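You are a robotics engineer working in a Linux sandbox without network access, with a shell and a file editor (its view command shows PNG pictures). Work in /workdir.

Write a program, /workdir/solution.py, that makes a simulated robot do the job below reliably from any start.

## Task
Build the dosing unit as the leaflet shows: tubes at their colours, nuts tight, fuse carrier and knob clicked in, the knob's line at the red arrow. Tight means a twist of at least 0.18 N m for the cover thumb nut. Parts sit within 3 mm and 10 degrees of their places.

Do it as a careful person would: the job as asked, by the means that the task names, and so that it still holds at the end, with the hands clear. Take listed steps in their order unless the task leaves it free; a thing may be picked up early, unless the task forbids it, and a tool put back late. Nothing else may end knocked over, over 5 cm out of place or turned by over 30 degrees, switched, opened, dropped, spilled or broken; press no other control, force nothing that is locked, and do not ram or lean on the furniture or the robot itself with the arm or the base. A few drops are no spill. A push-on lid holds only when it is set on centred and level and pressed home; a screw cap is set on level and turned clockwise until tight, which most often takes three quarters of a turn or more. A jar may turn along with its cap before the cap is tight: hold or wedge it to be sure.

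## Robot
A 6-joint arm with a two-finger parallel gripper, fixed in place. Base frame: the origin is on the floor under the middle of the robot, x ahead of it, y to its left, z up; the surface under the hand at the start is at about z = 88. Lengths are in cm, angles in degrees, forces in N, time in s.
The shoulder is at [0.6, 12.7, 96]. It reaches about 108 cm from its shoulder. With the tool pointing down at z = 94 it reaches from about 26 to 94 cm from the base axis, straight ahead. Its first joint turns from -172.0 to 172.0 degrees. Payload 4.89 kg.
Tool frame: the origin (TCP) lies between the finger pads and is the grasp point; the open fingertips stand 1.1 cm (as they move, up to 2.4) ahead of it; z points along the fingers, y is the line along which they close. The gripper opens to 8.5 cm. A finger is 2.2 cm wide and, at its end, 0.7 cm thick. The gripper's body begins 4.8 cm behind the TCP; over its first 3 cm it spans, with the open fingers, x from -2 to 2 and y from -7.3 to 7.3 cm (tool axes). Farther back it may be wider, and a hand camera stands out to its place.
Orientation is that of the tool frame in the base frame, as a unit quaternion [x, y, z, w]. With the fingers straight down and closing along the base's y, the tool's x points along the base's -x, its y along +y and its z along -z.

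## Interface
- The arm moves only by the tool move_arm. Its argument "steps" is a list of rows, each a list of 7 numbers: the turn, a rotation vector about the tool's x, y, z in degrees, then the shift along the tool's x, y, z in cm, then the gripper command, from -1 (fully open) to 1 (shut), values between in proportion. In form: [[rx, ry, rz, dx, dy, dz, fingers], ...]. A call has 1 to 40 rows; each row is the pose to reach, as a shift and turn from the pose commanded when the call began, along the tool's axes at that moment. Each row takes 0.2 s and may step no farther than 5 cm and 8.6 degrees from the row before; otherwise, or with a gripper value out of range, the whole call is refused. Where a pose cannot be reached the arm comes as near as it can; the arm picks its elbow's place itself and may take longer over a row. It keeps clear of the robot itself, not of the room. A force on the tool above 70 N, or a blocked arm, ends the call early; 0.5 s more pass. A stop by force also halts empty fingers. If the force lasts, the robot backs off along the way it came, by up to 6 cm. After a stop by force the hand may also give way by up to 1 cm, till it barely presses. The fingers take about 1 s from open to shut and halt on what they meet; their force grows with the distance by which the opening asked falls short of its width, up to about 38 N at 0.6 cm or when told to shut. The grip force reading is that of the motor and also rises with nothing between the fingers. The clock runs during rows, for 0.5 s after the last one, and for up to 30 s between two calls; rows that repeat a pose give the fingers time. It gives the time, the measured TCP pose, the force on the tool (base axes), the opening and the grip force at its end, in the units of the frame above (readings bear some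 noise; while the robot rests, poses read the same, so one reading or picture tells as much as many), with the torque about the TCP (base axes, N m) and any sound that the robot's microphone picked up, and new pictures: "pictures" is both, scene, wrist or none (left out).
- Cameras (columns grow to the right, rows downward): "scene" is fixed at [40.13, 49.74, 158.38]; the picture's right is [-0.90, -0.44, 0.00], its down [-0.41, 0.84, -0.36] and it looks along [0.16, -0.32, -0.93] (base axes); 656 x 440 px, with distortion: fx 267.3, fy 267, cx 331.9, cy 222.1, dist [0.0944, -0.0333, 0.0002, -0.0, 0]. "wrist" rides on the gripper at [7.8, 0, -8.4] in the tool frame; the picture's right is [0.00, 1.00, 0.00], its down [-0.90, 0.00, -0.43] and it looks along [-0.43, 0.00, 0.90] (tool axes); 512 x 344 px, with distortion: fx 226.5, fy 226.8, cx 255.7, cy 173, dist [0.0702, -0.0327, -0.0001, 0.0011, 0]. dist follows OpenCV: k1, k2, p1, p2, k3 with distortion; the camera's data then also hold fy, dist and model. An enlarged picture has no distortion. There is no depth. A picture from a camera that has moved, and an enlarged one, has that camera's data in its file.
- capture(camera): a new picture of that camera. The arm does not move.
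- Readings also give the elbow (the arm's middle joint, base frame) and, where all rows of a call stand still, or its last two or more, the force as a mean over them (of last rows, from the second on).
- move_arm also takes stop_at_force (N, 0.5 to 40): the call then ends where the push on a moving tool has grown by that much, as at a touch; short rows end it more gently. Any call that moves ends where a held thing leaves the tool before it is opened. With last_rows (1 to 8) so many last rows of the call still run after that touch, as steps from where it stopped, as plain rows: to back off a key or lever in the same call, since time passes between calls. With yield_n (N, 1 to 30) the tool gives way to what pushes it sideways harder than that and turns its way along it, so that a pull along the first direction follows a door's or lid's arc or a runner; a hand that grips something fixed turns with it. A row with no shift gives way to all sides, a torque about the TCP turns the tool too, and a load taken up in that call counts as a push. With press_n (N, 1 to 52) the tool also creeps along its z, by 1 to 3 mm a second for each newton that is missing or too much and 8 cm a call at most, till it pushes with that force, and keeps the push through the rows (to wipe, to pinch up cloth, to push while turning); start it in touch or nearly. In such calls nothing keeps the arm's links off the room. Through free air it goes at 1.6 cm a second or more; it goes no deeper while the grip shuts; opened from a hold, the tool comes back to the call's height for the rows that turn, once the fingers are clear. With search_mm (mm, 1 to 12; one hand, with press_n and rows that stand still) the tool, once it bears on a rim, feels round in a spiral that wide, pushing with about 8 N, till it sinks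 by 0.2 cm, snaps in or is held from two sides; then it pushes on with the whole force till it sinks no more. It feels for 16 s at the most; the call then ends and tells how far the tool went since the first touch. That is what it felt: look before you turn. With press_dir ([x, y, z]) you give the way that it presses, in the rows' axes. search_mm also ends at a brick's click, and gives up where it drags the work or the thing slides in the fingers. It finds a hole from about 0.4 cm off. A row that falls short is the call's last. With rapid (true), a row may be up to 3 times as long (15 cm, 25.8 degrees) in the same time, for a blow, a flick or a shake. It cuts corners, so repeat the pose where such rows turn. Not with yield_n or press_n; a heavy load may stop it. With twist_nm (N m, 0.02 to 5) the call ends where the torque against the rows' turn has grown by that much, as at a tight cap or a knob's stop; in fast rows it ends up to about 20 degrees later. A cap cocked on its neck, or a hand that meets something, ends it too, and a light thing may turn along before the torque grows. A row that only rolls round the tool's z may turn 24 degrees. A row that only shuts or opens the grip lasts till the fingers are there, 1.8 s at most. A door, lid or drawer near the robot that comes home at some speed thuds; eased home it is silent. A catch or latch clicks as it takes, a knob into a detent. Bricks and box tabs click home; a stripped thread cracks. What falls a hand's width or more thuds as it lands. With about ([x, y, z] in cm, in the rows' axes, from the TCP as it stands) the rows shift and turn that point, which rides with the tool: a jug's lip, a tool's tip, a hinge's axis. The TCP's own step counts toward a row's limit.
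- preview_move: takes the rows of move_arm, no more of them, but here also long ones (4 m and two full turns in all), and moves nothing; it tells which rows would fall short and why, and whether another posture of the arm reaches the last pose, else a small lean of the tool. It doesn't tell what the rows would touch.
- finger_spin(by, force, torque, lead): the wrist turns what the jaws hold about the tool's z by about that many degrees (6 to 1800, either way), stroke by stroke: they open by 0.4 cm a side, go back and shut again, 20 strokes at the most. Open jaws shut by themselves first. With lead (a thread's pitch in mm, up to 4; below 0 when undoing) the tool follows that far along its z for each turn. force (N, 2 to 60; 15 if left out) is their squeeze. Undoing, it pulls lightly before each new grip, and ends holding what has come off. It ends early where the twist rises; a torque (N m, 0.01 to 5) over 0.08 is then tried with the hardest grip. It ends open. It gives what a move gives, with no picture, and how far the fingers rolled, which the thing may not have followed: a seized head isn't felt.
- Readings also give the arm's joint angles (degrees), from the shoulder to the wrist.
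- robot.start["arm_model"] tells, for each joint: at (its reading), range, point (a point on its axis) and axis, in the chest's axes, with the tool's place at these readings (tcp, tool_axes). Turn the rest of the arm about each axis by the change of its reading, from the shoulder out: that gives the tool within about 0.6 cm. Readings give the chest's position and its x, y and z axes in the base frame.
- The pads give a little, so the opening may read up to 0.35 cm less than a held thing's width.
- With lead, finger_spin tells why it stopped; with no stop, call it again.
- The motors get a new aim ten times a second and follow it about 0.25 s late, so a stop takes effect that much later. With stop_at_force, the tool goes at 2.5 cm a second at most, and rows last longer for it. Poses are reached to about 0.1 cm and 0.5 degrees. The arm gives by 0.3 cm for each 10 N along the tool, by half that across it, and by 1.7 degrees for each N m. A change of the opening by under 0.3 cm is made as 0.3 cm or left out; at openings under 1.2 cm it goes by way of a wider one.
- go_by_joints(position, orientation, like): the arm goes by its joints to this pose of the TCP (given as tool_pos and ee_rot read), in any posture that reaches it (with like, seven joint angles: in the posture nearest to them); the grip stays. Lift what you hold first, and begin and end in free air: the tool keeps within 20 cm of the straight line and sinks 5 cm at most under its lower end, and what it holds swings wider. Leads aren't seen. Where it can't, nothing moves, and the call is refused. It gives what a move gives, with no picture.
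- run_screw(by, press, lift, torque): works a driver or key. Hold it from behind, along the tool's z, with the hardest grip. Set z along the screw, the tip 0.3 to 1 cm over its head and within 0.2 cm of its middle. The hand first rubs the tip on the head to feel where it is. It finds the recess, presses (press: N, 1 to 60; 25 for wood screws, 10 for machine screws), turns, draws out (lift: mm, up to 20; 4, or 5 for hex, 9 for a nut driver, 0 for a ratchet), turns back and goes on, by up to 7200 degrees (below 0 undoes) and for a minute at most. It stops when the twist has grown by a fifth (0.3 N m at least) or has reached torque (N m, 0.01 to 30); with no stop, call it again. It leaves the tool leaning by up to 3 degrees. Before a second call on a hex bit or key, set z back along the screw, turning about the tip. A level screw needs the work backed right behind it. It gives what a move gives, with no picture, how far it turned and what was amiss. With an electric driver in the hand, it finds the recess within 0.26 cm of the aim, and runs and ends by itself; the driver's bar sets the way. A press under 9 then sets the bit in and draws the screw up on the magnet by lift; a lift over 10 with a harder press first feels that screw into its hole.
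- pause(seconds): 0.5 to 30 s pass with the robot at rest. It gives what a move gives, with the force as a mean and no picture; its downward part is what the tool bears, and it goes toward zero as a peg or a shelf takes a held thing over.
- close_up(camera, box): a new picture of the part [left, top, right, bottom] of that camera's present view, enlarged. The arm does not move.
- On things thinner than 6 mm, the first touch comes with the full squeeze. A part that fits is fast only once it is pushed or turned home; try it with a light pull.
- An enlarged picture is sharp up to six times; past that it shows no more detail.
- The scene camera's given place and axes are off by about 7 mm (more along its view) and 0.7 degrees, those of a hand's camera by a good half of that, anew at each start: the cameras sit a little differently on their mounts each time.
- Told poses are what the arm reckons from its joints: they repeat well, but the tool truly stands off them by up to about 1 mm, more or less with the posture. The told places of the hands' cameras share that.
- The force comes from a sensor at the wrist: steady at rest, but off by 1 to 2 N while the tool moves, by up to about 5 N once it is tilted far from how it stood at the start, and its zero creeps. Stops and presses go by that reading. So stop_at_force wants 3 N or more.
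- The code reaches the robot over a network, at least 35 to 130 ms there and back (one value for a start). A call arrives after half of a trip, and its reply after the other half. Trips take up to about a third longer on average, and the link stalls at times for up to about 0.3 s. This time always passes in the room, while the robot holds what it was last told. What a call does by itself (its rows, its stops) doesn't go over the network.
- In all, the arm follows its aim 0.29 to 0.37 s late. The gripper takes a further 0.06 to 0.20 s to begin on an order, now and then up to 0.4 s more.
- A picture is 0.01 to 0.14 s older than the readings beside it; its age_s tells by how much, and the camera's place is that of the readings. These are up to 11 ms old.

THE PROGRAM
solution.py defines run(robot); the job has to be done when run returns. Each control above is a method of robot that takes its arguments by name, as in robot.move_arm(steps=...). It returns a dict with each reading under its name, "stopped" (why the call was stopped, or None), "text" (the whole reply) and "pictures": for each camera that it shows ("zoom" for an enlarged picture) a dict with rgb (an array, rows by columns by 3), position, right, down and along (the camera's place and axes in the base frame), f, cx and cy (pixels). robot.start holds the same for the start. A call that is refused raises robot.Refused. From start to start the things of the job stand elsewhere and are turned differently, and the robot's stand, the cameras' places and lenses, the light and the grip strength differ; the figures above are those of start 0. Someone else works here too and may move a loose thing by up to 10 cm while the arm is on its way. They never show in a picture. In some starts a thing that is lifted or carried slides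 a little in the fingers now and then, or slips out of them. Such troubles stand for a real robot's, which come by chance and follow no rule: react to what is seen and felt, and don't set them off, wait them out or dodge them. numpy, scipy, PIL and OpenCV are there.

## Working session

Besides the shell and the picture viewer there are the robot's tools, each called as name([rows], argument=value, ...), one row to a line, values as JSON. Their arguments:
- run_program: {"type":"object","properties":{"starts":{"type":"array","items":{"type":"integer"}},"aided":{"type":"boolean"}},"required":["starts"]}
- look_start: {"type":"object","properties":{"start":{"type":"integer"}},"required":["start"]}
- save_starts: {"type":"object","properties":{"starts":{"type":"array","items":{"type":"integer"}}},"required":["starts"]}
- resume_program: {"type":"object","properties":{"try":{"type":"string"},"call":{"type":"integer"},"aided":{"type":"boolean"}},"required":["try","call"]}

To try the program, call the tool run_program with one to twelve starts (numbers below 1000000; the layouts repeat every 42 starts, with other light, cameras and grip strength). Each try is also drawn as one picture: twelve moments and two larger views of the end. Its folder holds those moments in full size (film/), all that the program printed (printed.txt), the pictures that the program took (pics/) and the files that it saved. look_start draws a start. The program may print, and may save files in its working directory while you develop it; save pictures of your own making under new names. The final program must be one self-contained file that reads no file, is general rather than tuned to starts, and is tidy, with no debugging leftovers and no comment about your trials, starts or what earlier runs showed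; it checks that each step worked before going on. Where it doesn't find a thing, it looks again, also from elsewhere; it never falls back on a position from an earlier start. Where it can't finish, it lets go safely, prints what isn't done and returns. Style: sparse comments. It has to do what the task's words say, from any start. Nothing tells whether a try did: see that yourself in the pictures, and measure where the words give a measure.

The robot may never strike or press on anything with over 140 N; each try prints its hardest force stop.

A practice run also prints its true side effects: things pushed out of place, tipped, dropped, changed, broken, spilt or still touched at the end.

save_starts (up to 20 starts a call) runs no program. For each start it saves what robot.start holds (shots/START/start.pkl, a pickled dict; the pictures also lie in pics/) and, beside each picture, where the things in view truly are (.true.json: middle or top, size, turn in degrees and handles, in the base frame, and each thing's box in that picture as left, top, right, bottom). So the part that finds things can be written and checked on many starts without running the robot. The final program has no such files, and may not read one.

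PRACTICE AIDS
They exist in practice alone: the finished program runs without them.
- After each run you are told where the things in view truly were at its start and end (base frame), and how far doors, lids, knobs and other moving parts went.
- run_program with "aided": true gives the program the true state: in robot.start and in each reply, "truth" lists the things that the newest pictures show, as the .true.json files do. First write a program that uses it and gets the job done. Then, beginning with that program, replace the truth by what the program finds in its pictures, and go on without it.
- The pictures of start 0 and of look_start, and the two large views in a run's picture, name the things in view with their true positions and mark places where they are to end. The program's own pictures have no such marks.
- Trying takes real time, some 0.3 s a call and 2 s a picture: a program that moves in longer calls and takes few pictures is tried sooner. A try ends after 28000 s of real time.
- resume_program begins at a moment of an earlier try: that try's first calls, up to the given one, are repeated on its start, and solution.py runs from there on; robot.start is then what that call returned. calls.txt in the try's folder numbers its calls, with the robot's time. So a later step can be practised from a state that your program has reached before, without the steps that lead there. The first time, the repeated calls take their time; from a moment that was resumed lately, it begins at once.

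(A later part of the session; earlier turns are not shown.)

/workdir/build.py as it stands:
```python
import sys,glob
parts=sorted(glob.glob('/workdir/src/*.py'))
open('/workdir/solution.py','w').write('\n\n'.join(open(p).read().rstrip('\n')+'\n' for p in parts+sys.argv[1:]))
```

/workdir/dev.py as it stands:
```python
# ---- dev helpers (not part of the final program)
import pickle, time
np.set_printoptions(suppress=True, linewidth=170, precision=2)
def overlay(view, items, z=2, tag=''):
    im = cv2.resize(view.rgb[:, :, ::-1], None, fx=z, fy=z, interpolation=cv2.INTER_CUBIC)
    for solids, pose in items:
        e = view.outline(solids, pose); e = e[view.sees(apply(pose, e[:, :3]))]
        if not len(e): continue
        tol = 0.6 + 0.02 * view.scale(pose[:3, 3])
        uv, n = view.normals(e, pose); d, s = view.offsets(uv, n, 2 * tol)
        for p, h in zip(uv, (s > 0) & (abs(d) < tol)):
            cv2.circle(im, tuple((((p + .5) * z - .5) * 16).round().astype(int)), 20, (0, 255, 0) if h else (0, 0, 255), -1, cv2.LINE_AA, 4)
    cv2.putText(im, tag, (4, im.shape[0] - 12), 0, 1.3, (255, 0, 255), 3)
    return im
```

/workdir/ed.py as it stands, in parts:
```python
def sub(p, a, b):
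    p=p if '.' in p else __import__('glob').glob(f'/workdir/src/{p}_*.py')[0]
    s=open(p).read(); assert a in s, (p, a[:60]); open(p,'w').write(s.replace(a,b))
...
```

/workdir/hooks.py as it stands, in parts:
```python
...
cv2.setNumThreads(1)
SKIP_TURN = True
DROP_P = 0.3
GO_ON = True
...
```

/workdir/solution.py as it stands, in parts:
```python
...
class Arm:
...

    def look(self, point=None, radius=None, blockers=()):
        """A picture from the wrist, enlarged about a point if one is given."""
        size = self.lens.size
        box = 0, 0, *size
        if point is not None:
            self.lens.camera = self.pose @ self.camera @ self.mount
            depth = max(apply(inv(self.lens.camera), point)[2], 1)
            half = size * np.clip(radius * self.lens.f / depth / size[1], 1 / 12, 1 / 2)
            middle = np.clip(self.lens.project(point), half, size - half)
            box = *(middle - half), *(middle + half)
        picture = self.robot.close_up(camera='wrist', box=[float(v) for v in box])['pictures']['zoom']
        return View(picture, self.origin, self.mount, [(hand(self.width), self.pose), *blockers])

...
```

```bash
cd /workdir && cat src/e_bench.py src/f_plan.py
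```

```text
# ---------------------------------------------------------------- finding the parts


class Part:
    def __init__(self, kind, pose, support=1.0):
        self.kind, self.pose, self.support = kind, pose, support
        self.at, self.model, self.astray = apply(pose, kind.middle), (kind.solids, pose), False

    @property
    def sure(self):
        return self.support > (0.72 if self.kind.grey and not self.kind.flat else 0.6)

    def covers(self, point, margin=0.5):
        return norm((apply(self.pose, self.kind.sparse) - point)[:, :2]).min() < margin


def ground(points, margin=0.0):
    xy = points[..., :2]
    return np.where(((xy > BOARD.lo[:2] - margin) & (xy < BOARD.hi[:2] + margin)).all(-1), MAT, TABLE)


def tippings(kind, pose):
    """How a flat part may lie tipped over the board's edge about here."""
    feet, middle = apply(pose, kind.sparse[kind.sparse[:, 2] < 0.6]), apply(pose, kind.sparse.mean(0))
    rows, poses = np.c_[(feet - middle)[:, :2], np.ones(len(feet))], []
    for margin, share in ((0, 0), (0, 0.5), (0.7, 0)):
        floor = ground(feet, margin)
        if np.ptp(floor):
            a, b, z = linprog([*share * rows[floor == TABLE, :2].mean(0), 1], -rows, -floor, bounds=(None, None)).x
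            if 0.02 < np.hypot(a, b) < 0.5:
                slope = from_vector(np.r_[middle[:2], z, np.degrees([b, -a, 0])])
                poses.append(slope @ shift(*-middle[:2], -pose[2, 3]) @ pose)
    return poses


def distinct(scored, count):
    poses = []
    for _, pose in scored:
        if len(poses) < count and not any(within(pose, other, 1, 30) for other in poses):
            poses.append(pose)
    return poses


def rectangles(dx, dy, step):
    corners = np.c_[rectangle(0, 0, dx, dy), np.zeros(4)]
    return [loop(apply(turn('z', yaw), corners)[:, :2], 0, 0.2) for yaw in range(0, 180, step)]


class Finder:
    def __init__(self, white):
        self.white = white

    def tint(self, kind, view, point):
        """How much of the picture about this point has the kind's colour."""
        radius = (2.6 if kind.name == 'cover' else 0.55) * view.scale(point)
        ring = np.clip(view.project(point) + arc(0, 0, 0, radius, 1)[:, :2], 0, view.size - 1)
        return tinted(sample(view.smooth, ring[None]) / self.white, kind.colour).mean()

    def leads(self, kind, view, known, astray):
        """Pixels where a part of this kind may be, besides the known ones."""
        if not kind.grey:
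            mask = np.uint8(tinted(view.smooth / self.white, kind.colour))
            for part in known:
                hull = cv2.convexHull(np.int32(np.clip(view.project(apply(part.pose, kind.sparse)), -999, 999)))
                cv2.polylines(cv2.fillConvexPoly(mask, hull, 0), [hull], True, 0, int(0.6 * view.scale(part.at)) + 1)
            _, _, stats, middles = cv2.connectedComponentsWithStats(mask)
            return [middle for middle, area in zip(middles[1:], stats[1:, cv2.CC_STAT_AREA])
                    if area > (4 if kind.flat else 0.7) * view.scale(view.on_plane(middle, MAT)) ** 2]
        if kind.flat:
            shapes, rise, share = [(rectangles(4.7, 4.2, 4) + rectangles(4.5, 4, 4), 0.25)], 0.3, 0.6 if astray else 0.8
        else:
            shapes, rise, share = [([arc(0, 0, 0, kind.size, 0.1)], 0.25)], kind.height, 0.5
            shapes += [(rectangles(kind.size, kind.height / 2, 15), 0.36)] * astray
        points = [point for floor in ((MAT, 1.5) if astray else (MAT,)) for outlines, least in shapes
                  for point in spot_outlines(view, outlines, floor + rise, least) if self.tint(kind, view, point) > share]
        pixels = [view.project(point + (0, 0, kind.middle[2] - rise)) for point in points]
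        return [pixel for k, pixel in enumerate(pixels) if all(norm(pixel - other) > 7 for other in pixels[:k])]

    def examine(self, kind, view, lead):
        """The part resting on the bench that best explains the picture about a lead."""
        pixel, found = view.project(lead), []
        for floor, (rest, yaws) in itertools.product((MAT, TABLE), kind.rests):
            at = view.on_plane(pixel, floor + apply(rest, kind.middle)[2])
            if not len(yaws) or floor not in (ground(at, -1), ground(at, 1)):
                continue
            poses = [shift(*at[:2], floor) @ turn('z', yaw) @ rest for yaw in yaws]
            if kind.flat:
                found += self.fit_flat(kind, view, distinct(scan(kind.solids, poses, view, 1.5, 0.3), 4))
                continue
            for pose in distinct(scan(kind.solids, poses, view, 1.05), 2):
                pose = fit(kind.solids, pose, view, [0.3, 0.3, 0.02, 0.1, 0.1, 10], frame=pose @ inv(rest))
                if floor in (ground(apply(pose, kind.middle), margin) for margin in (-0.6, 0.6)):
                    found.append(pose)
        return self.likeliest(kind, view, found)

    def examine_anyhow(self, kind, view, lead, relief, guesses):
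        """The same for a part that may lie tilted, upside down or on other things."""
        poses, scored = list(guesses), scan_all_turns(kind, view, lead)
        for low, high, count in ((0, 25, 3), (25, 120, 3), (120, 180, 2)):
            poses += distinct([found for found in scored if low <= tilt(found[1]) <= high], count)
        for reach in (0.8, 0.5, 0.25) if kind.flat else (0.3, 0.2):
            poses = [fit(kind.solids, pose, view, [0.5, 0.5, 0.5, 8, 8, 8], reach, pose @ shift(*kind.middle)) for pose in poses]
        if kind.name in ('roller', 'nut'):
            poses = [pose @ shift(z=kind.height) @ turn('x', 180) if tilt(pose) > 90 else pose for pose in poses]
        if len(kind.looks) == 1:
            poses = [pose @ turn('z', heading(pose[2]) - 90) for pose in poses]
        clouds = apply_each(np.array(poses), kind.sparse)
        return self.likeliest(kind, view, [pose for pose, points in zip(poses, clouds)
                                           if relief.bears(points) and view.sees(points).mean() > 0.6])

    def likeliest(self, kind, view, poses):
        """A part that is upside down shows fewer of its marks, so it has to fit better."""
        parts = [Part(kind, pose, view.support(kind.solids, pose) - 0.1 * (tilt(pose) > 120)) for pose in poses]
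        parts = [part for part in parts if self.tint(kind, view, part.at) > 0.35 and not any(box.contains(part.at) for box in EQUIPMENT)]
        return max(parts, key=lambda part: part.support, default=Part(kind, np.eye(4), 0))

    @staticmethod
    def fit_flat(kind, view, level):
        poses = []
        for pose in level:
            for rest in [pose] + tippings(kind, pose):
                seen = view.on_plane(view.project(pose[:3, 3]), rest[2, 3])
                poses += [shift(*seen - rest[:3, 3]) @ rest @ turn('z', yaw) for yaw in (-3, 0, 3)]
        poses = distinct(scan(kind.solids, poses, view, 0.6, 0.2), 2) if poses else []
        for reach in (0.5, 0.25):
            poses = [fit(kind.solids, pose, view, [0.3, 0.3, 0.2, 2, 2, 3], reach) for pose in poses]
        return poses
# ---------------------------------------------------------------- choosing grips and routes

APPROACH_GAP, RELEASE_GAP, STANDOFF = 1.0, 0.6, 4.0


class Relief:
    """Height maps of all that stands on the bench, for keeping the hand clear of it."""
    CELL, CORNER, SHAPE = 0.15, np.array([-60, -80]), np.array([700, 1060])
    fixed = None

    def __init__(self, parts, shoulder, failed):
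        if Relief.fixed is None:
            Relief.fixed = np.full(self.SHAPE, TABLE, np.float32)
            for solid in [BOARD, *EQUIPMENT, *bodies(UNIT)]:
                top = grid(*(np.arange(a + 0.03, b, 0.1) for a, b in zip(solid.lo[:2], solid.hi[:2])), [solid.hi[2]])
                self.stamp(Relief.fixed, top[solid.holds(top)])
        self.near, self.shoulder, self.failed = Relief.fixed.copy(), shoulder, failed
        for part in parts:
            self.stamp(self.near, apply(part.pose, part.kind.dense))
        self.close, self.wide = (cv2.dilate(self.near, cv2.getStructuringElement(cv2.MORPH_ELLIPSE, (n, n))) for n in (5, 15))

    def cells(self, points):
        index = np.clip(np.int32((points[..., :2] - self.CORNER) / self.CELL), 0, self.SHAPE - 1)
        return index[..., 0], index[..., 1]

    def stamp(self, heights, points):
        np.maximum.at(heights, self.cells(points), points[:, 2])

    def above(self, heights, points):
        return points[..., 2] - heights[self.cells(points)]

    def bears(self, points):
        """Whether a thing with these points is borne on all sides, and not sunk."""
        feet = points[self.above(self.wide, points) < 0.8] - points.mean(0)
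        borne = (feet @ arc(0, 0, 0, 1, 0.5)[:, :3].T > -0.6).any(0).all()
        return borne and np.median(self.above(self.near, points)) > -0.3

    def behind(self, view, pixel, rise):
        """Where the line of sight through a pixel comes down to `rise` above the things under it."""
        ray = np.linspace(view.on_plane(pixel, 3 + rise), view.on_plane(pixel, TABLE + rise), 91)
        return ray[np.argmax(self.above(self.near, ray) < rise + 0.01)]

    def reachable(self, poses, slack=0.0):
        spare, roll, joints = posture(poses, self.shoulder)
        out = joints[..., 0, :2] - self.shoulder[:2]
        shelf = norm(joints - np.clip(joints, SHELF.lo, SHELF.hi)).min(-1)
        sideways = np.abs((poses[..., :3, 2] * unit(joints[..., 1, :] - joints[..., 2, :])).sum(-1))
        return ((spare > 1 - slack) & (np.abs(roll) < ROLL_LIMIT + 5 * slack) & (norm(out) > 27 - slack) & (shelf > 8 - slack)
                & (sideways < 0.8 + slack / 10) & ((poses[..., :2, 2] * unit(out)).sum(-1) > -0.6 - slack / 10))

    def cost(self, poses, width, caution=1.0):
        """How awkward these tool poses are; infinite where the arm can't take them."""
        lean, cost = 180 - tilt(poses), np.full(len(poses), np.inf)
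        ok = (lean < 78) & (np.abs(poses[:, 2, 1]) < 0.75)
        ok[ok] = self.reachable(poses[ok]) & self.reachable(shift(z=STANDOFF) @ poses[ok])
        body = self.above(self.wide, apply_each(poses[ok], BODY)).min(1)
        ok[ok] = body > 0.5
        points = apply_each(poses[ok], fingers(width))
        near, close, wide = (self.above(heights, points) for heights in (self.near, self.close, self.wide))
        tight = 8 * np.maximum(0.3 - near.min(1), 0) + (close < 0).any(1) + 6 * (close < 0).mean(1) + 6 * (wide < 0).mean(1)
        cost[ok] = (np.where(near.min(1) > 0.1, caution * tight, np.inf) + np.maximum(2 - body[body > 0.5], 0)
                    + lean[ok] / 20 + 10 * np.abs(poses[ok, 2, 1]))
        for pose in self.failed:
            cost += 8 / (1 + (((poses - pose) * [2, 2, 2, 0.25]) ** 2).sum((1, 2)))
        return cost

    def obscured(self, poses, point):
        """Whether something stands between the hand's camera and a point."""
        rays = point + np.linspace(0.1, 1, 30)[:, None] * (apply_each(poses, np.array([LENS])) - point)
        return (self.above(self.wide, rays) < 0).any(1)

    def route(self, start, goal, load, margin=1.5):
        """The lowest clear way up, across and down, turning the way that the wrist allows."""
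        swing, ways = wrap(heading(goal[:, 1]) - heading(start[:, 1])), []
        rest = to_vector(inv(start) @ turn('z', -swing) @ goal) * [0, 0, 0, 1, 1, 1]
        lowest = min(start[2, 3], goal[2, 3])
        for height, yaw in itertools.product(np.arange(lowest, max(lowest + 1, 15)), (swing, swing - np.copysign(360, swing))):
            count = int(max(apart(start, goal)[0] / 4, (abs(yaw) + norm(rest)) / 7.5)) + 1
            path = np.array([turn('z', t * yaw) @ start @ from_vector(t * rest) for t in np.linspace(0, 1, 3 * count + 1)])
            path[:, :3, 3] = np.linspace(*(np.maximum(T[:3, 3], (-np.inf, -np.inf, height)) for T in (start, goal)), len(path))
            for _ in range(3):
                spare, roll, joints = posture(path, self.shoulder)
                out = joints[:, 0, :2] - self.shoulder[:2]
                path[:, :2, 3] += (np.minimum(spare - 0.8, 0) + np.maximum(27 - norm(out), 0))[:, None] * unit(out)
            if np.abs(np.diff(roll)).max() < 90:
                room = self.above(self.wide, apply_each(path, np.vstack([BODY, load]))).min(1)
                ends = self.above(self.wide, apply_each(np.array([start, goal]), np.vstack([BODY, load]))).min()
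                if count == 1 and room.min() > ends - 0.3:
                    return [goal]
                ways.append((min(room.min(), margin) - 3 * (not self.reachable(path, 1).all()), path[::3]))
                if ways[-1][0] >= margin:
                    break
        path = max(ways, key=lambda way: way[0])[1]
        return [path[0], *path, path[-1], goal]


@functools.lru_cache
def grips(kind, hold, leans):
    """Sets of tool poses on a part, each with a cost that grows as the pads cover less of it."""
    line, found = grid([0], [0], np.linspace(-0.5, 0.5, 12) * hold.length), []
    for lean in leans:
        for aside, deep in itertools.product(span(0.6 if lean else 0, 0.2), np.arange(0.1, 0.9, 0.15)):
            tips = down((0, 0, 0), 0, lean) @ shift(aside, 0, deep)
            x, _, z = apply(inv(tips), line).T
            share = np.mean((np.abs(x) < 0.95) & (z < -0.05))
            x, y, z = apply(inv(hold.frames[0] @ tips), kind.dense).T
            if share > 0.45 and not np.any((np.abs(x) < 1.15) & (z < 0.05) & (np.abs(np.abs(y) - hold.width / 2 - 0.75) < 0.6)):
                found.append((7 * (1 - share) + 1.5 * abs(aside) + 0.3 * deep, hold.frames @ tips @ shift(z=-fingertip(hold.width))))
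    return found


Plan = collections.namedtuple('Plan', 'cost part grip width goal')
NO_PLAN = Plan(np.inf, None, None, None, None)


def best_plan(relief, part, hold, leans, goals, tool):
    """The cheapest way to take a part by this hold from where it is to one of the goals."""
    goals, best = np.array(goals), NO_PLAN
    for weakness, poses in grips(part.kind, hold, leans) if len(goals) else ():
        picks = part.pose @ poses
        costs = weakness + relief.cost(picks, hold.width + APPROACH_GAP) + 0.3 * (1 - picks[:, :3, 1] @ tool[:3, 1])
        costs += 2 * relief.obscured(shift(z=STANDOFF) @ picks, (part.pose @ hold.frames[0])[:3, 3])
        for k in np.argsort(costs)[:2]:
            if costs[k] < best.cost:
                places = goals @ poses[k]
                rolls = posture(np.array([picks[k], *places]), relief.shoulder)[1]
                totals = costs[k] + relief.cost(places, hold.width + RELEASE_GAP, 0.3) + np.abs(rolls[1:] - rolls[0]) / 600
                if totals.min() < best.cost:
                    best = Plan(totals.min(), part, poses[k], hold.width, goals[totals.argmin()])
    return best
```

```bash
cd /workdir && cat src/g_job.py
```

```text
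# ---------------------------------------------------------------- the job

SURFACE, LIKELY = 88.0, 0.55
STATIONS = [(7, -14), (7, 12), (7, 36), (-12, 32), (-28, 30), (-28, 0), (-28, -30), (-12, -32), (7, -38)]
SPOTS = grid([-21, -3, 12], [-32, -26, -12, 0, 12, 26, 32])
SLIGHT = (0, 10, -10, 20, -20, 30, -30)
STEEP = (*SLIGHT, 45, -45, 60, -60, 90, -90, 120, -120, 150, -150)

# From how far above and in front a part comes down, how proud it may then stand, and the turns at which it fits.
Fitting = collections.namedtuple('Fitting', 'rise front proud turns')
FITTINGS = {'rotor': Fitting(3.8, 0, 0.3, (0, 180)), 'roller': Fitting(2.4, 0, 0.35, AROUND),
            'tube': Fitting(2.8, 0.1, 0.3, [0]), 'cover': Fitting(2.2, 0, 0.3, [0]),
            'nut': Fitting(1.9, 0, 0.8, range(0, 360, 20)), 'knob': Fitting(2.0, 0, 0.8, [0]),
            'fuse': Fitting(1.9, 0, 0.95, AROUND)}


class Mishap(Exception):
    """An attempt went wrong, and another may work."""


class Stuck(Exception):
    """A step can't be done."""


class Job:
    def __init__(self, robot):
        self.arm, self.finder = Arm(robot), None
        self.loose, self.fitted, self.failed = [], [], []
        self.held = None
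        self.last_seen = np.zeros(3)

    # ------------------------------------------------------------ looking

    def find_unit(self):
        """Returns the unit's rough pose and a view of all of it."""
        arm, height = self.arm, SURFACE - TABLE
        for aside in (0, -35, 35, 0):
            score, guess = max((spot_unit(view, height) for view in (arm.overview(), arm.look())), key=lambda f: f[0])
            if score > 0.5:
                arm.move(guess @ down((-7, 0, 15), 0), rest=1)
                view = arm.look()
                guess = spot_unit(view, height)[1]
                guesses = [guess @ turn('z', yaw) @ shift(z=z) for yaw, z in grid(span(3, 1), span(1, 0.5))]
                for _, guess in scan(UNIT, guesses, view, 1.5, 0.25)[:1]:
                    guess = fit(UNIT, guess, view, [1, 1, 1, 0.5, 0.5, 2], 0.6)
                if view.support(UNIT, guess) > 0.35:
                    return guess, view
            arm.move(down((55, aside, SURFACE + 35), 0), rest=1)
        raise Stuck('the unit is not in sight')

    def study_unit(self):
        """Takes the unit's frame for all later poses, and returns the labels' colours and the arrow's heading."""
        arm, (guess, view) = self.arm, self.find_unit()
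        white = np.median(view.colours(apply(guess, grid([-10.3, -9.3], [-15, -12, -9, -2, 0, 2, 9, 12, 15], [0]))), (0, 1))
        labels = [view.colours(apply(guess, grid(LABEL + span(0.6, 0.3), y + span(3, 0.2), [0]))) / white for y in PUMPS]
        colours = max(itertools.permutations(TUBE_COLOURS),
                      key=lambda names: sum(tinted(label, TUBE_COLOURS[name]).sum() for label, name in zip(labels, names)))
        guess, views = shift(*guess[:3, 3]) @ turn('z', heading(guess[:, 0])), []
        for at, yaw, lean in (((-3, 5, 11), -70, 25), ((-2, 0, 10), 0, -15), ((-3, -5, 11), 70, 25), ((-1, 0, 11), 0, 20)):
            arm.move(guess @ down(at, yaw, lean), rest=2)
            views += [arm.look(apply(guess, (-4, y, 0)), 7) for y in (-6, 6)]
        self.finder, (arm.origin, arm.mount) = Finder(white), fit_mount(guess, views)
        knob, dial = np.array([*KNOB_AT, 0]), arc(0, 0, 0, 1.85, 0.03)[:, :3]
        redness = self.look(knob, 3).colours(knob + dial)[0] / white @ [1, -1, 0]
        return colours, heading(dial[redness > 0.5 * redness.max()].sum(0))

    def look(self, point, radius):
        near = [part.model for part in self.fitted if norm(part.at - point) < 9]
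        return self.arm.look(point, radius, [(UNIT, np.eye(4)), *near])

    def known(self, kind):
        """The loose parts of this kind; the doubtful ones only if there are no others."""
        parts = [part for part in self.loose if part.kind is kind]
        return [part for part in parts if part.sure] or parts

    def missing(self, kind):
        return sum(part.kind is kind and part.sure for part in self.loose + self.fitted) < kind.count

    def inspect(self, kind, lead, astray=False, guesses=()):
        """Takes a close look at a lead and notes the part, if it is there."""
        view = self.look(lead, kind.zoom)
        part = self.finder.examine(kind, view, lead)
        if astray and part.support < 0.87:
            relief = self.relief(*(other for other in self.loose if other.kind is kind and other.covers(lead)))
            other = self.finder.examine_anyhow(kind, view, lead, relief, guesses)
            part = other if other.support > part.support + 0.08 else part
        part.support -= 0.06 * sum(norm(pose[:2, 3] - part.at[:2]) < 2.5 for pose in self.failed)
        if part.support < LIKELY or any(other.kind is kind and norm(other.at - part.at) < 1 for other in self.fitted):
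            return None
        part.astray = astray
        self.loose = [other for other in self.loose if other.kind is not kind or not part.covers(other.at)] + [part]
        return part

    def glance(self, astray=None):
        """Notes the missing parts that show from here. The kind `astray` is sought in any place and pose."""
        view, relief = self.arm.look(blockers=[(UNIT, np.eye(4))]), self.relief(*self.loose)
        for kind in filter(self.missing, KINDS.values()):
            alike = [part for part in self.loose + self.fitted if part.kind is kind and part.sure]
            for pixel in self.finder.leads(kind, view, alike, kind is astray):
                lead = relief.behind(view, pixel, kind.middle[2])
                if kind.grey and any(part.sure and part.covers(lead) and (part.kind is kind or not part.kind.flat)
                                     for part in self.loose + alike):
                    continue
                if self.missing(kind) and lead[0] < 23 and abs(lead[1]) < 58 and view.sees(lead[None])[0]:
                    if kind is astray or lead[2] < -1:
                        self.inspect(kind, lead, kind is astray)

    def survey(self, enough, astray=None, yaws=(0,)):
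        """Looks from over the place last seen and then from all over the bench, until it has seen enough."""
        for yaw in yaws:
            pose = down((*self.last_seen[:2], 12), yaw)
            stations = [pose] + [down((*at, 12), yaw) @ shift(x=-LENS[0]) for at in STATIONS]
            stations += [down((0, y, 12), yaw) for y in (-10, 10) if astray]
            while stations and not enough():
                near = self.last_seen if astray else pose[:3, 3]
                pose = stations.pop(np.argmin([norm(station[:3, 3] - near) for station in stations]))
                while posture(pose, self.arm.shoulder)[0] < 1.5:
                    pose = shift(*unit(self.arm.shoulder - pose[:3, 3])[:2] / 2) @ pose
                with contextlib.suppress(Mishap):
                    self.travel(pose, OPEN)
                self.glance(astray)

    def unit_error(self, view, place):
        """How far the unit seems to stand off in this view, about this place."""
        return fit(UNIT, np.eye(4), view, [0.1, 0.1, 0.01, 0.01, 0.01, 0.03], 0.15, place)

    # ------------------------------------------------------------ handling

    def relief(self, *without):
        return Relief([part for part in self.loose + self.fitted if part not in without], self.arm.shoulder, self.failed)

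    def move(self, *goals, **options):
        """A move that notices the loss of the part in the hand."""
        free = self.arm.move(*goals, **options)
        if self.held and (self.arm.width < 0.25 or 'left the tool' in self.arm.reply['text']):
            self.held, self.last_seen = None, self.arm.pose[:3, 3]
            raise Mishap('it left the fingers')
        return free

    def travel(self, goal, width=None):
        load = fingers(self.arm.width)
        load = np.vstack([load, apply(self.held.pose, self.held.kind.sparse) if self.held else fingers(width)])
        if not self.move(*self.relief().route(self.arm.pose, goal, load), width=width, rest=1):
            self.failed.append(goal)
            raise Mishap('the arm was stopped on its way')

    @staticmethod
    def resting_ways(part):
        """Sets of turns at which a part can be put down: upright, lying with its top to the robot, or lying at all."""
        ways = [[turn('z', yaw) @ part.kind.rests[0][0] for yaw in AROUND]]
        rolls = (0, 180) if part.kind.name == 'rotor' else np.arange(0, 360, 30) + 90 - heading(part.pose[2])
        for (rest, _), yaws in itertools.product(part.kind.rests[1:], ((-20, 0, 20), (-90, 180, 90))):
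            ways.append([turn('z', yaw) @ rest @ turn('z', roll) for yaw in yaws for roll in rolls])
        return ways

    @staticmethod
    def set_downs(relief, part, rests):
        """Poses at these turns on the free, level spots of the bench that are nearest to a part."""
        spots, free = np.c_[SPOTS, ground(SPOTS)], []
        for spot in sorted(spots, key=lambda spot: norm(spot - part.at) + 2 * max(spot[0], 0) + abs(spot[1]) / 2):
            poses = shift(*spot) @ np.array(rests)
            cells = relief.cells(apply_each(poses, part.kind.sparse))
            level = ((relief.wide[cells] < spot[2] + 0.1) & (relief.near[cells] > spot[2] - 0.1)).all(1)
            if level.any():
                free.append(poses[level])
        return [pose for poses in free[:4] for pose in poses]

    def choose(self, kind, parts, seats):
        """A plan that takes one of the parts to a seat, or else to a spot where it is easier to take."""
        on_unit = [part for part in parts if part.at[2] > -1]
        tool, reliefs = self.arm.pose, [(self.relief(part), part) for part in on_unit or parts]
        plans = [best_plan(relief, part, kind.holds[0], (0,) if kind.name == 'nut' else SLIGHT, seats, tool)
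                 for relief, part in reliefs if tilt(part.pose) < 50]
        for relief, part in reliefs:
            for rests, hold in itertools.product(self.resting_ways(part), kind.holds):
                if all(plan is NO_PLAN for plan in plans):
                    plans = [best_plan(relief, part, hold, STEEP, self.set_downs(relief, part, rests), tool)]
        return min(plans, key=lambda plan: plan.cost)

    def approach(self, kind, seats):
        """Goes over a part of this kind and returns a plan made from a fresh look at it."""
        self.survey(lambda: any(part.sure for part in self.known(kind)), kind, (0,) if self.known(kind) else (0, 90, -90))
        if not self.known(kind):
            raise Stuck(f'no {kind.name} is in sight')
        plan = self.choose(kind, self.known(kind), seats)
        for _ in range(4):
            if plan is NO_PLAN:
                self.loose = [part for part in self.loose if part.kind is not kind]
                raise Mishap('there is no room to take it')
            self.travel(backed(plan.part.pose @ plan.grip, STANDOFF), min(plan.width + (5 if kind.flat else 3), OPEN))
            self.loose.remove(plan.part)
            self.last_seen = plan.part.at
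            part = self.inspect(kind, plan.part.at, plan.part.astray, [plan.part.pose])
            if part is None:
                raise Mishap('it is no longer there')
            plan = self.choose(kind, [part], seats)
            if plan is not NO_PLAN and within(self.arm.pose, backed(part.pose @ plan.grip, STANDOFF), 1.2, 22):
                return plan
        raise Mishap('it looks different from every side')

    def grasp(self, plan):
        arm, pose = self.arm, plan.part.pose @ plan.grip
        self.failed.append(pose)
        arm.move(backed(pose, 2.5), width=plan.width + APPROACH_GAP, rest=1)
        if not arm.move(pose, stop_at_force=8) and not within(arm.pose, pose, 0.3, 5):
            raise Mishap('the fingers met something')
        arm.move(width=0, rest=2)
        if abs(arm.width - plan.width) > 0.35:
            raise Mishap('the fingers did not close on it')
        self.failed.pop()
        self.loose.remove(plan.part)
        self.held = Part(plan.part.kind, inv(arm.pose) @ plan.part.pose)
        if not self.move(shift(z=STANDOFF) @ pose, step=1.5):
            raise Mishap('it did not come up')

    def release(self):
        arm, self.held = self.arm, None
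        arm.move(width=min(arm.width + RELEASE_GAP, OPEN), rest=2)
        arm.move(backed(arm.pose, np.clip(12 - arm.pose[2, 3], 0, STANDOFF)), step=1.5)

    def measure_hold(self):
        """Sees how the part now lies between the pads, and returns the view."""
        arm, kind = self.arm, self.held.kind
        pads, expected = arm.pose @ shift(z=fingertip(arm.width) - 0.6), arm.pose @ self.held.pose
        view = self.look(apply(expected, (0, 0, 0.5)), kind.zoom)
        turns = span(8, 4) if kind.name in ('nut', 'knob') else [0]
        swung = [pads @ turn('y', a) @ inv(pads) @ expected @ turn('z', b) for a in span(36, 3 if kind.flat else 6) for b in turns]
        guesses = [expected] + distinct(scan(kind.solids, swung, view, 1.2, 0.12, pads[:3, ::2].T), 1)
        for _, pose in scan(kind.solids, [expected @ turn('z', b) for b in turns], view, 0.18, 0.06, pads[:3, :2].T)[:1]:
            guesses[0] = pose
        poses = [fit(kind.solids, guess, view, [0.15, 0.03, 0.15, 0.5, 3, 3], frame=pads) for guess in guesses]
        if abs((inv(arm.pose) @ poses[0])[2, 3] - self.held.pose[2, 3]) < 0.12 and not kind.flat:
            poses[0] = fit(kind.solids, guesses[0], view, [0.15, 0.03, 0.003, 0.5, 3, 3], frame=pads)
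        supports = [view.support(kind.solids, pose) for pose in poses]
        best = -1 if supports[-1] > supports[0] + 0.08 else 0
        self.held = Part(kind, inv(arm.pose) @ poses[best], supports[best])
        view.blockers.append((kind.solids, poses[best]))
        return view

    def hover(self, goal):
        """Brings the part to a goal in free air and returns a view from there."""
        for _ in range(3):
            self.travel(goal @ inv(self.held.pose))
            view = self.measure_hold()
            if within(self.arm.pose @ self.held.pose, goal, 0.3, 4):
                break
        return view

    def lower(self, goal, rise, force, front=0.0):
        """Lowers the part until it bears, and tells how far above the goal that is."""
        pose = goal @ inv(self.held.pose)
        self.move(shift(-front, 0, rise) @ pose)
        way = [(-front, 0, 0.55 * rise), (0, 0, 0.35 * rise), (0, 0, -0.2 - 0.035 * force)]
        self.move(*(shift(*at) @ pose for at in way), step=0.3, stop_at_force=force)
        return self.arm.pose[2, 3] - pose[2, 3]

    def set_down(self, goal):
        part = Part(self.held.kind, goal)
        self.hover(shift(z=1.5) @ goal)
        self.lower(goal, 1.5, 4)
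        self.release()
        part.astray = True
        self.loose.append(part)

    def recover(self):
        """Frees the hand after a mishap; a part that it still holds is put on a free spot."""
        with contextlib.suppress(Mishap):
            if self.held:
                relief, part = self.relief(), Part(self.held.kind, self.arm.pose @ self.held.pose)
                goals = np.array([goal for rests in self.resting_ways(part) for goal in self.set_downs(relief, part, rests)])
                costs = relief.cost(goals.reshape(-1, 4, 4) @ inv(self.held.pose), self.arm.width)
                if np.isfinite(costs).any():
                    return self.set_down(goals[costs.argmin()])
        if self.held:
            self.arm.move(shift(z=TABLE - self.arm.pose[2, 3]) @ self.arm.pose, step=0.5, stop_at_force=4)
        self.release()

    # ------------------------------------------------------------ assembling

    def insert(self, seat, fitting):
        """Lowers the part on to its seat, and returns the seat as it was seen from close by."""
        for force in (6, 8, 10, 12):
            seen = self.unit_error(self.hover(shift(z=fitting.rise) @ seat), seat) @ seat
            if self.held.support < 0.4:
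                raise Mishap('it lies badly in the fingers')
            if self.lower(seen, fitting.rise, force, fitting.front) < fitting.proud:
                return seen
            self.move(shift(z=fitting.rise) @ seat @ inv(self.held.pose), step=1)
        raise Mishap('it did not go on')

    def tighten(self, seat):
        """Runs the nut down in long strokes, then turns it on in small steps while reading the twist."""
        arm, self.held = self.arm, None
        for _ in range(12):
            height = max(arm.pose[2, 3], seat[2, 3] + fingertip(2.5) + 0.3)
            arm.move(width=3.4)
            arm.move(down((*seat[:2, 3], height), heading(arm.pose[:, 1]) - 90))
            arm.spin(-ROLL_LIMIT - arm.roll, 3.4)
            free = arm.spin(2 * ROLL_LIMIT, 0, lead=0.1, twist_nm=0.08)
            if arm.width < 2:
                raise Mishap('it came off the stud')
            if not free:
                break
        arm.spin(min(-arm.roll, 0), 3.4)
        zero, twists = np.mean([arm.twist() for _ in range(4)]), []
        while len(twists) < 40 and sum(twists[-2:]) < 0.5:
            arm.spin(3, 0, step=2)
            twists.append(abs(arm.reply['wrist_torque'][2] - zero))
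        self.release()
        if 'crack' in arm.heard:
            raise Stuck('a thread is stripped')
        if sorted(twists)[-2:][0] < 0.2:
            raise Stuck('a nut did not come tight')

    def click(self, kind, seat):
        """Presses the part home, first as it is held and then with the shut fingertips."""
        arm = self.arm
        if 'snap' not in arm.heard:
            self.move(shift(z=-0.7) @ seat @ inv(self.held.pose), step=0.15, stop_at_force=18)
        self.release()
        for force in (30, 40):
            if 'snap' not in arm.heard:
                pose = down(apply(seat, (0, 0, kind.height + fingertip(0))), heading(arm.pose[:, 1]) - 90)
                arm.move(shift(z=2.5) @ pose, width=0, rest=3)
                arm.move(shift(z=-1.5) @ pose, step=0.2, stop_at_force=force)
                if force == 40 and 'snap' not in arm.heard:
                    arm.move(rest=12, press_n=52)
                arm.move(shift(z=3) @ pose)
        if 'snap' not in arm.heard:
            raise Mishap('it did not click')

    def seated(self, kind, seat):
        """Looks at a part that was let go of on its seat, and notes it as fitted."""
        self.arm.move(width=OPEN)
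        view = self.look(apply(seat, (0, 0, 1)), kind.zoom)
        turns = kind.looks if kind.name in ('nut', 'knob') else [0]
        spread = [0.1, 0.1, 0.2, 2, 2, 5] if kind.flat else [0.03, 0.03, 0.3, 1, 1, 5]
        guesses = distinct(scan(kind.solids, [seat @ turn('z', a) for a in turns], view, 1.8, 0.15, np.eye(3)[2:]), 1)
        poses = [fit(kind.solids, guess, view, spread) for guess in [seat] + guesses]
        pose = max(poses, key=lambda pose: view.support(kind.solids, pose))
        if view.support(kind.solids, pose) < 0.45:
            raise Mishap('it is not on its seat')
        view.blockers.append((kind.solids, pose))
        off = to_vector(inv(self.unit_error(view, seat) @ seat) @ pose)
        if norm(off[:3]) > 0.3 or norm(off[3:5]) > 6 or (abs(off[5]) > 9 and kind.name not in ('nut', 'roller', 'fuse')):
            raise Mishap('it sits askew')
        self.fitted.append(Part(kind, seat @ turn('z', off[5])))
        return self.fitted[-1].pose

    def install(self, name, seat):
        kind, fitting = KINDS[name], FITTINGS[name.split()[-1]]
        for _ in range(14):
            try:
                plan = self.approach(kind, [seat @ turn('z', a) for a in fitting.turns])
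                self.grasp(plan)
                if not within(plan.goal, seat, 1, 360):
                    self.set_down(plan.goal)
                    continue
                self.arm.heard, self.last_seen = '', seat[:3, 3]
                seen = self.insert(plan.goal, fitting)
                if name in ('knob', 'fuse'):
                    self.click(kind, seen)
                elif name == 'nut':
                    self.tighten(seen)
                else:
                    self.release()
                return self.seated(kind, plan.goal)
            except Mishap as mishap:
                print(f'{name}: {mishap}')
                self.recover()
                self.survey(lambda: not self.missing(kind), kind)
        raise Stuck(f'the {name} did not go on')

    def build(self):
        colours, arrow = self.study_unit()
        self.survey(lambda: not any(map(self.missing, KINDS.values())))
        rotors = [self.install('rotor', shift(0, y, 0.06)) for y in PUMPS]
        for rotor, x in itertools.product(rotors, (PIN, -PIN)):
            self.install('roller', shift(*apply(rotor, (x, 0, 0.35))))
        for colour, y in zip(colours, PUMPS):
            self.install(colour + ' tube', shift(0, y, 0.8))
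        for y in PUMPS:
            self.install('cover', shift(0, y, 2.6))
        for y in PUMPS:
            self.install('nut', shift(STUD, y, 2.9))
        self.install('knob', shift(*KNOB_AT, 0.2) @ turn('z', arrow))
        self.install('fuse', shift(*FUSE_AT))

    def leave(self):
        """Lets go of anything held and lifts the open hand clear."""
        if self.finder:
            self.recover()
            with contextlib.suppress(Mishap):
                self.travel(down((-18, 0, 14), 0), OPEN)

    def undone(self):
        left = {name: kind.count - sum(part.kind is kind for part in self.fitted) for name, kind in KINDS.items()}
        return ', '.join(f'{count} x {name}' for name, count in left.items() if count)


def run(robot):
    job = Job(robot)
    try:
        job.build()
        print('The dosing unit is built.')
    except (Stuck, robot.Refused) as reason:
        print(f'Not finished: {reason}. Not fitted: {job.undone()}.')
    job.leave()
```

```bash
cd /workdir && cat load.py ed.py seg.sh mont.py tmp/t1.py tmp/t2.py; ls runs | tail -20
```

```text
import glob,sys
sys.path.insert(0,'/workdir'); sys.path.insert(0,'/workdir/tmp')
for _p in sorted(glob.glob('/workdir/src/*.py'))+['/workdir/dev.py']:
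    exec(compile(open(_p).read(),_p,'exec'))
from mont import mont
def undist(p):
    K=np.array([[p['f'],0,p['cx']],[0,p['fy'],p['cy']],[0,0,1]]); K2=K.copy(); K2[1,1]=p['f']
    return {**p,'rgb':cv2.undistort(p['rgb'],K,np.array(p['dist']),None,K2)}
def true_unit(s):
    from lay2 import frame
    R,o,t,a=frame(s%42)
    return shift(*o,94)@turn('z',a)@shift(-3.55,2.04)
def toolT(e):
    T=shift(*e['p']); T[:3,:3]=Rotation.from_quat(e['q']).as_matrix(); return T
def survey(run):
    L=pickle.load(open(run+'/log.pkl','rb')); info=[e for e in L if 'unit' in e][0]; U,M=info['unit'],info['mount']
    import os; f=run.replace('runs/','tmp/cal_')+'.pkl'
    if os.path.exists(f): U,M=pickle.load(open(f,'rb'))
    es=[e for e in L if e.get('cam')=='wrist' and 'dist' not in e['pic']]
    return U,M,[View(e['pic'],U,M,[(hand(e['w']),inv(U)@toolT(e))]) for e in es],es
def truths(es,U):
    seen={}
    for e in es:
        for t in e['truth'] or []:
            if 'centre' in t: seen[(t['name'],tuple(np.round(t['centre'],0)))]={**t,'u':apply(inv(U),t['centre'])}
    return [t for k,t in sorted(seen.items())]
def getwhite(v,U):
    P=(grid([-10.3,-9.3],[-15,-12,-9,-2,0,2,9,12,15],[0]))
    return np.median(sample(v.smooth,v.project(P[v.sees(P)])[None])[0],0)
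def records(run):
    with open(f'/workdir/runs/{run}/views.pkl','rb') as f:
        while True:
            try: yield pickle.load(f)
            except EOFError: return
def viewof(r):
    C=r['camera']
    return View(dict(rgb=cv2.imdecode(r['png'],1),position=C[:3,3],right=C[:3,0],down=C[:3,1],along=C[:3,2],f=r['f'],cx=r['centre'][0],cy=r['centre'][1]),
                blockers=[(hand(r['w']),r['tool']),(UNIT,np.eye(4))]+[(KINDS[n].solids,p) for n,p in r['fitted']])
def sub(p, a, b):
    p=p if '.' in p else __import__('glob').glob(f'/workdir/src/{p}_*.py')[0]
    s=open(p).read(); assert a in s, (p, a[:60]); open(p,'w').write(s.replace(a,b))
def between(p, a, b, new):
    p=p if '.' in p else __import__('glob').glob(f'/workdir/src/{p}_*.py')[0]
    s=open(p).read(); i=s.index(a); j=s.index(b,i) if b else len(s); open(p,'w').write(s[:i]+new+s[j:])
#!/bin/bash
# seg.sh run from to : log lines between calls
awk -v a=$2 -v b=$3 '/^  #/{n=substr($1,2)+0} n>=a && n<=b' runs/$1/log.txt | sed -e 's/the force on the tool changed by as much as was asked/F/' -e 's/ ([0-9]*s)//' -e 's/  */ /g' | cut -c1-${4:-170}
import sys,cv2,numpy as np
def mont(files,out='/workdir/tmp/a.png',cols=2,w=768,flip=False):
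    ims=[]
    for f in files:
        im=cv2.imread(f) if isinstance(f,str) else f
        h=int(w*0.672)
        s=min(w/im.shape[1],h/im.shape[0])
        im=cv2.resize(im,None,fx=s,fy=s,interpolation=cv2.INTER_CUBIC if s>1 else cv2.INTER_AREA)
        if flip: im=im[::-1,::-1]
        c=np.zeros((h,w,3),np.uint8); c[:im.shape[0],:im.shape[1]]=im[:h,:w]
        if isinstance(f,str): cv2.putText(c,f.split('/')[-1][:-4],(5,16),0,0.5,(0,0,255),1)
        ims.append(c)
    while len(ims)%cols: ims.append(ims[0]*0)
    cv2.imwrite(out,np.vstack([np.hstack(ims[i:i+cols]) for i in range(0,len(ims),cols)]))
if __name__=='__main__':
    mont(sys.argv[3:],cols=int(sys.argv[1]),w=int(sys.argv[2]))
exec(open('/workdir/load.py').read())
cv2.setNumThreads(1)
R=Relief([],np.array([-60,0,2.]),[])
seen=collections.Counter(); ims=[]
for run in ('014_start39','014_start1','014_start18'):
    for r in records(run):
        if r['tag'].startswith('ex_') and r['pose'] is not None and float(r['tag'].split()[-1])>.7:
            key=(run,r['kind'].split()[-1],tilt(r['pose'])>8); seen[key]+=1
            if seen[key]>1: continue
            k=KINDS[r['kind']]; v=viewof(r); t=time.time()
            p=Finder(r['white']).examine_anyhow(k,v,r['lead'],R,[])
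            if p.support<float(r['tag'].split()[-1])-.06 or norm(p.at-apply(r['pose'],k.middle))>.4: ims.append(overlay(v,[p.model],tag=f'{run[-2:]} {r["n"]}')); cv2.imwrite(f'tmp/x{len(ims)}.jpg',ims[-1]); print(run[-2:],r['n'],r['tag'],f'{v.scale(r["lead"]):.0f}px tilt{tilt(r["pose"]):.0f} -> {p.support:.2f}',p.at-apply(r['pose'],k.middle),f'{tilt(inv(r["pose"])@p.pose):.0f} {time.time()-t:.1f}s')
exec(open('/workdir/load.py').read())
import types
J=Job.__new__(Job); J.loose=[]; J.fitted=[]; J.held=None; J.failed=[]; J.arm=types.SimpleNamespace(shoulder=np.array([-68,5,2.]),pose=down((0,0,12),0))
def desc(T): return f'y{wrap(heading(T[:,1])-90):.0f}t{180-tilt(T):.0f}'
seats={'rotor':shift(0,0,.06),'roller':shift(1.8,0,.41),'nut':shift(STUD,0,2.9),'knob':shift(*KNOB_AT,.2),'fuse':shift(*FUSE_AT),'cover':shift(0,0,2.6),'blue tube':shift(0,0,.8)}
for name,seat in seats.items():
    k=KINDS[name]; fi=FITTINGS[name.split()[-1]]
    for nm,R in (('up',np.eye(4)),('side',turn('x',90)@turn('z',0 if name=='rotor' else 37)),('flip',turn('x',180))):
        if k.flat and nm=='side': continue
        P=shift(11,3,0)@turn('z',50)@R@shift(*-k.middle); P[2,3]+=MAT+.03-apply(P,k.dense)[:,2].min()
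        if k.flat: P=shift(-33)@shift(z=-1.2)@P
        part=Part(k,P); out=[]
        for it in range(5):
            t=time.time(); p=J.choose(k,[part],[seat@turn('z',a) for a in fi.turns])
            if p is NO_PLAN: out.append(f'NONE {time.time()-t:.0f}s'); break
            out.append(f'w{p.width} c{p.cost:.0f} {desc(part.pose@p.grip)}>{desc(p.goal@p.grip)} T{tilt(p.goal):.0f} {time.time()-t:.0f}s')
            if within(p.goal,seat,1,360): break
            part=Part(k,p.goal)
        print(name,nm,' | '.join(out))
011_start7
012_start19
012_start39
012_start44
012_start46
012_start52
012_start54
012_start65
012_start76
013_start18
013_start39
014_start1
014_start18
014_start39
014_start7
015_start39
016_start2
016_start3
016_start4
016_start5
```

View /workdir/start0/pics/000_scene.png

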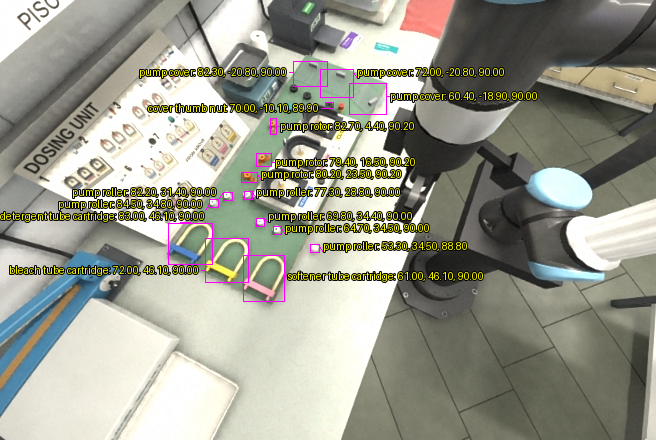

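```bash
cd /workdir && python3 - <<'E'
from ed import *
sub('d','''    def look(self, point=None''','''    def twist(self):
        """The torque about the vertical, at rest."""
        self.reply = self.robot.pause(seconds=0.5)
        return self.reply['wrist_torque'][2]

    def look(self, point=None''')
sub('hooks.py','SKIP_TURN = True','SKIP_TURN = False'); sub('hooks.py','DROP_P = 0.3','DROP_P = 0.0')
E
python3 build.py dev.py hooks.py && python3 -m pyflakes solution.py
```

```text
python3.13: No module named pyflakes
```

run_program(starts=[6,8], aided=true)

```text
start 6: the program ran to its end; ended at 997 s after 535 calls; force stops 0; side effects: none; picture: runs/017_start6/film.png
truly, at the start (base frame, cm): pump rotor middle [62.6, -48.4, 90.2], turned -65.0 degrees; pump roller middle [36.8, -31.7, 88.8], turned 31.0 degrees; pump roller middle [56.1, -28.1, 90.0], turned -135.0 degrees; detergent tube cartridge middle [77.1, -33.2, 90.0], turned 135.0 degrees; pump cover middle [8.7, -67.6, 90.0], turned 165.0 degrees; pump rotor middle [58.7, -44.3, 90.2], turned 99.0 degrees; pump roller middle [59.6, -31.6, 90.0], turned -135.0 degrees; pump roller middle [65.6, -39.5, 90.0], turned 118.0 degrees; softener tube cartridge middle [61.6, -17.6, 90.0], turned 135.0 degrees; pump cover middle [22.1, -72.7, 90.0], turned -45.0 degrees; pump rotor middle [47.5, -61.5, 90.2], turned -120.0 degrees; pump roller middle [68.7, -36.7, 90.0], turned 72.0 degrees; pump roller middle [66.8, -44.1, 90.0], turned 8.0 degrees; bleach tube cartridge middle [69.4, -25.4, 90.0], turned 135.0 degrees; pump cover middle [31.2, -83.9, 90.0], turned 42.0 degrees; cover thumb nut middle [29.5, -66.0, 89.9], turned -135.0 degrees
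truly, at the end (base frame, cm): pump rotor middle [51.1, -38.7, 95.1], turned -135.0 degrees; pump roller middle [52.4, -39.9, 95.3], turned -162.0 degrees; pump roller middle [44.0, -48.3, 95.3], turned -158.0 degrees; detergent tube cartridge middle [50.0, -37.6, 95.6], turned -135.0 degrees; pump cover middle [51.7, -39.1, 97.4], turned -136.0 degrees; pump rotor middle [34.4, -55.4, 95.1], turned 46.0 degrees; pump roller middle [33.1, -54.1, 95.3], turned -151.0 degrees; pump roller middle [41.5, -45.7, 95.3], turned 69.0 degrees; softener tube cartridge middle [41.7, -45.8, 95.6], turned -135.0 degrees; pump cover middle [43.3, -47.5, 97.4], turned -135.0 degrees; pump rotor middle [42.8, -47.0, 95.1], turned -135.0 degrees; pump roller middle [35.7, -56.6, 95.3], turned 57.0 degrees; pump roller middle [49.8, -37.4, 95.3], turned 8.0 degrees; bleach tube cartridge middle [33.3, -54.3, 95.6], turned -135.0 degrees; pump cover middle [34.9, -55.9, 97.4], turned -135.0 degrees; cover thumb nut middle [37.6, -58.6, 97.6], turned -142.0 degrees
                                                                                                                                                                                                                                                                                                                                                                                                                                                                                                                                                                                                                                                                                                                                                                                                                                                                                                                                                                                                                                                                                                                                                                                                                                                                                                                                                                                     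                                                                                                                                                                                                                                                                                                                                                                                                                                                                                                                                                                                                                                                                                                                                                                                                                                                                                                                                                                                                                                                                                                                                                                                                     DONE 20 2

start 8: the program ran to its end; ended at 1200 s after 669 calls; force stops 9, the hardest at 340 N; side effects: none; picture: runs/017_start8/film.png
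truly, at the start (base frame, cm): pump rotor middle [51.9, 74.4, 90.2], turned -58.0 degrees; pump roller middle [39.8, 42.9, 88.8], turned -102.0 degrees; pump roller middle [61.4, 61.0, 90.0], turned 18.0 degrees; detergent tube cartridge middle [40.2, 84.2, 90.0], turned -135.0 degrees; pump cover middle [63.1, 17.0, 89.5], turned -155.0 degrees; pump rotor middle [59.6, 66.4, 90.2], turned 138.0 degrees; pump roller middle [49.2, 69.3, 90.0], turned -8.0 degrees; pump roller middle [53.0, 63.5, 90.0], turned -30.0 degrees; softener tube cartridge middle [21.5, 58.5, 88.8], turned 37.0 degrees; pump cover middle [83.9, 24.1, 90.0], turned -50.0 degrees; pump rotor middle [69.6, 48.2, 90.2], turned -42.0 degrees; pump roller middle [45.3, 78.1, 90.0], turned 9.0 degrees; pump roller middle [44.9, 70.5, 90.0], turned -55.0 degrees; bleach tube cartridge middle [32.5, 76.4, 90.0], turned -135.0 degrees; pump cover middle [91.8, 39.8, 89.9], turned 59.0 degrees; cover thumb nut middle [73.0, 36.6, 89.9], turned -45.0 degrees
truly, at the end (base frame, cm): pump rotor middle [54.1, 49.8, 95.1], turned -45.0 degrees; pump roller middle [44.5, 56.9, 95.3], turned -100.0 degrees; pump roller middle [47.0, 59.4, 95.3], turned 170.0 degrees; detergent tube cartridge middle [44.6, 57.1, 95.6], turned -45.0 degrees; pump cover middle [54.6, 50.4, 97.4], turned -45.0 degrees; pump rotor middle [45.7, 58.2, 95.1], turned 134.0 degrees; pump roller middle [52.9, 48.6, 95.3], turned -12.0 degrees; pump roller middle [63.7, 42.8, 95.3], turned 164.0 degrees; softener tube cartridge middle [53.0, 48.8, 95.6], turned -45.0 degrees; pump cover middle [46.2, 58.6, 97.4], turned -45.0 degrees; pump rotor middle [62.5, 41.5, 95.1], turned -44.0 degrees; pump roller middle [61.2, 40.3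, 95.3], turned -8.0 degrees; pump roller middle [55.4, 51.1, 95.3], turned -72.0 degrees; bleach tube cartridge middle [61.4, 40.4, 95.6], turned -45.0 degrees; pump cover middle [91.9, 39.8, 89.9], turned 60.0 degrees; cover thumb nut middle [49.0, 61.4, 97.6], turned -33.0 degrees
                                                                                                                                                                                                                                                                                                                                                                                                                                                                                                                                                                                                                                                                                                                                                                                                                                                                                                                                                                                                                                                                                                                                                                                                                                                                                                                                                                                                                                                                                                                                                                                                                                                                                                                                                                                                                                                                                                                                                                                                                                                                                                                                                                                                   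                                                                                                                                                                                                                                                                                                                                                                                      DONE 20 22
```

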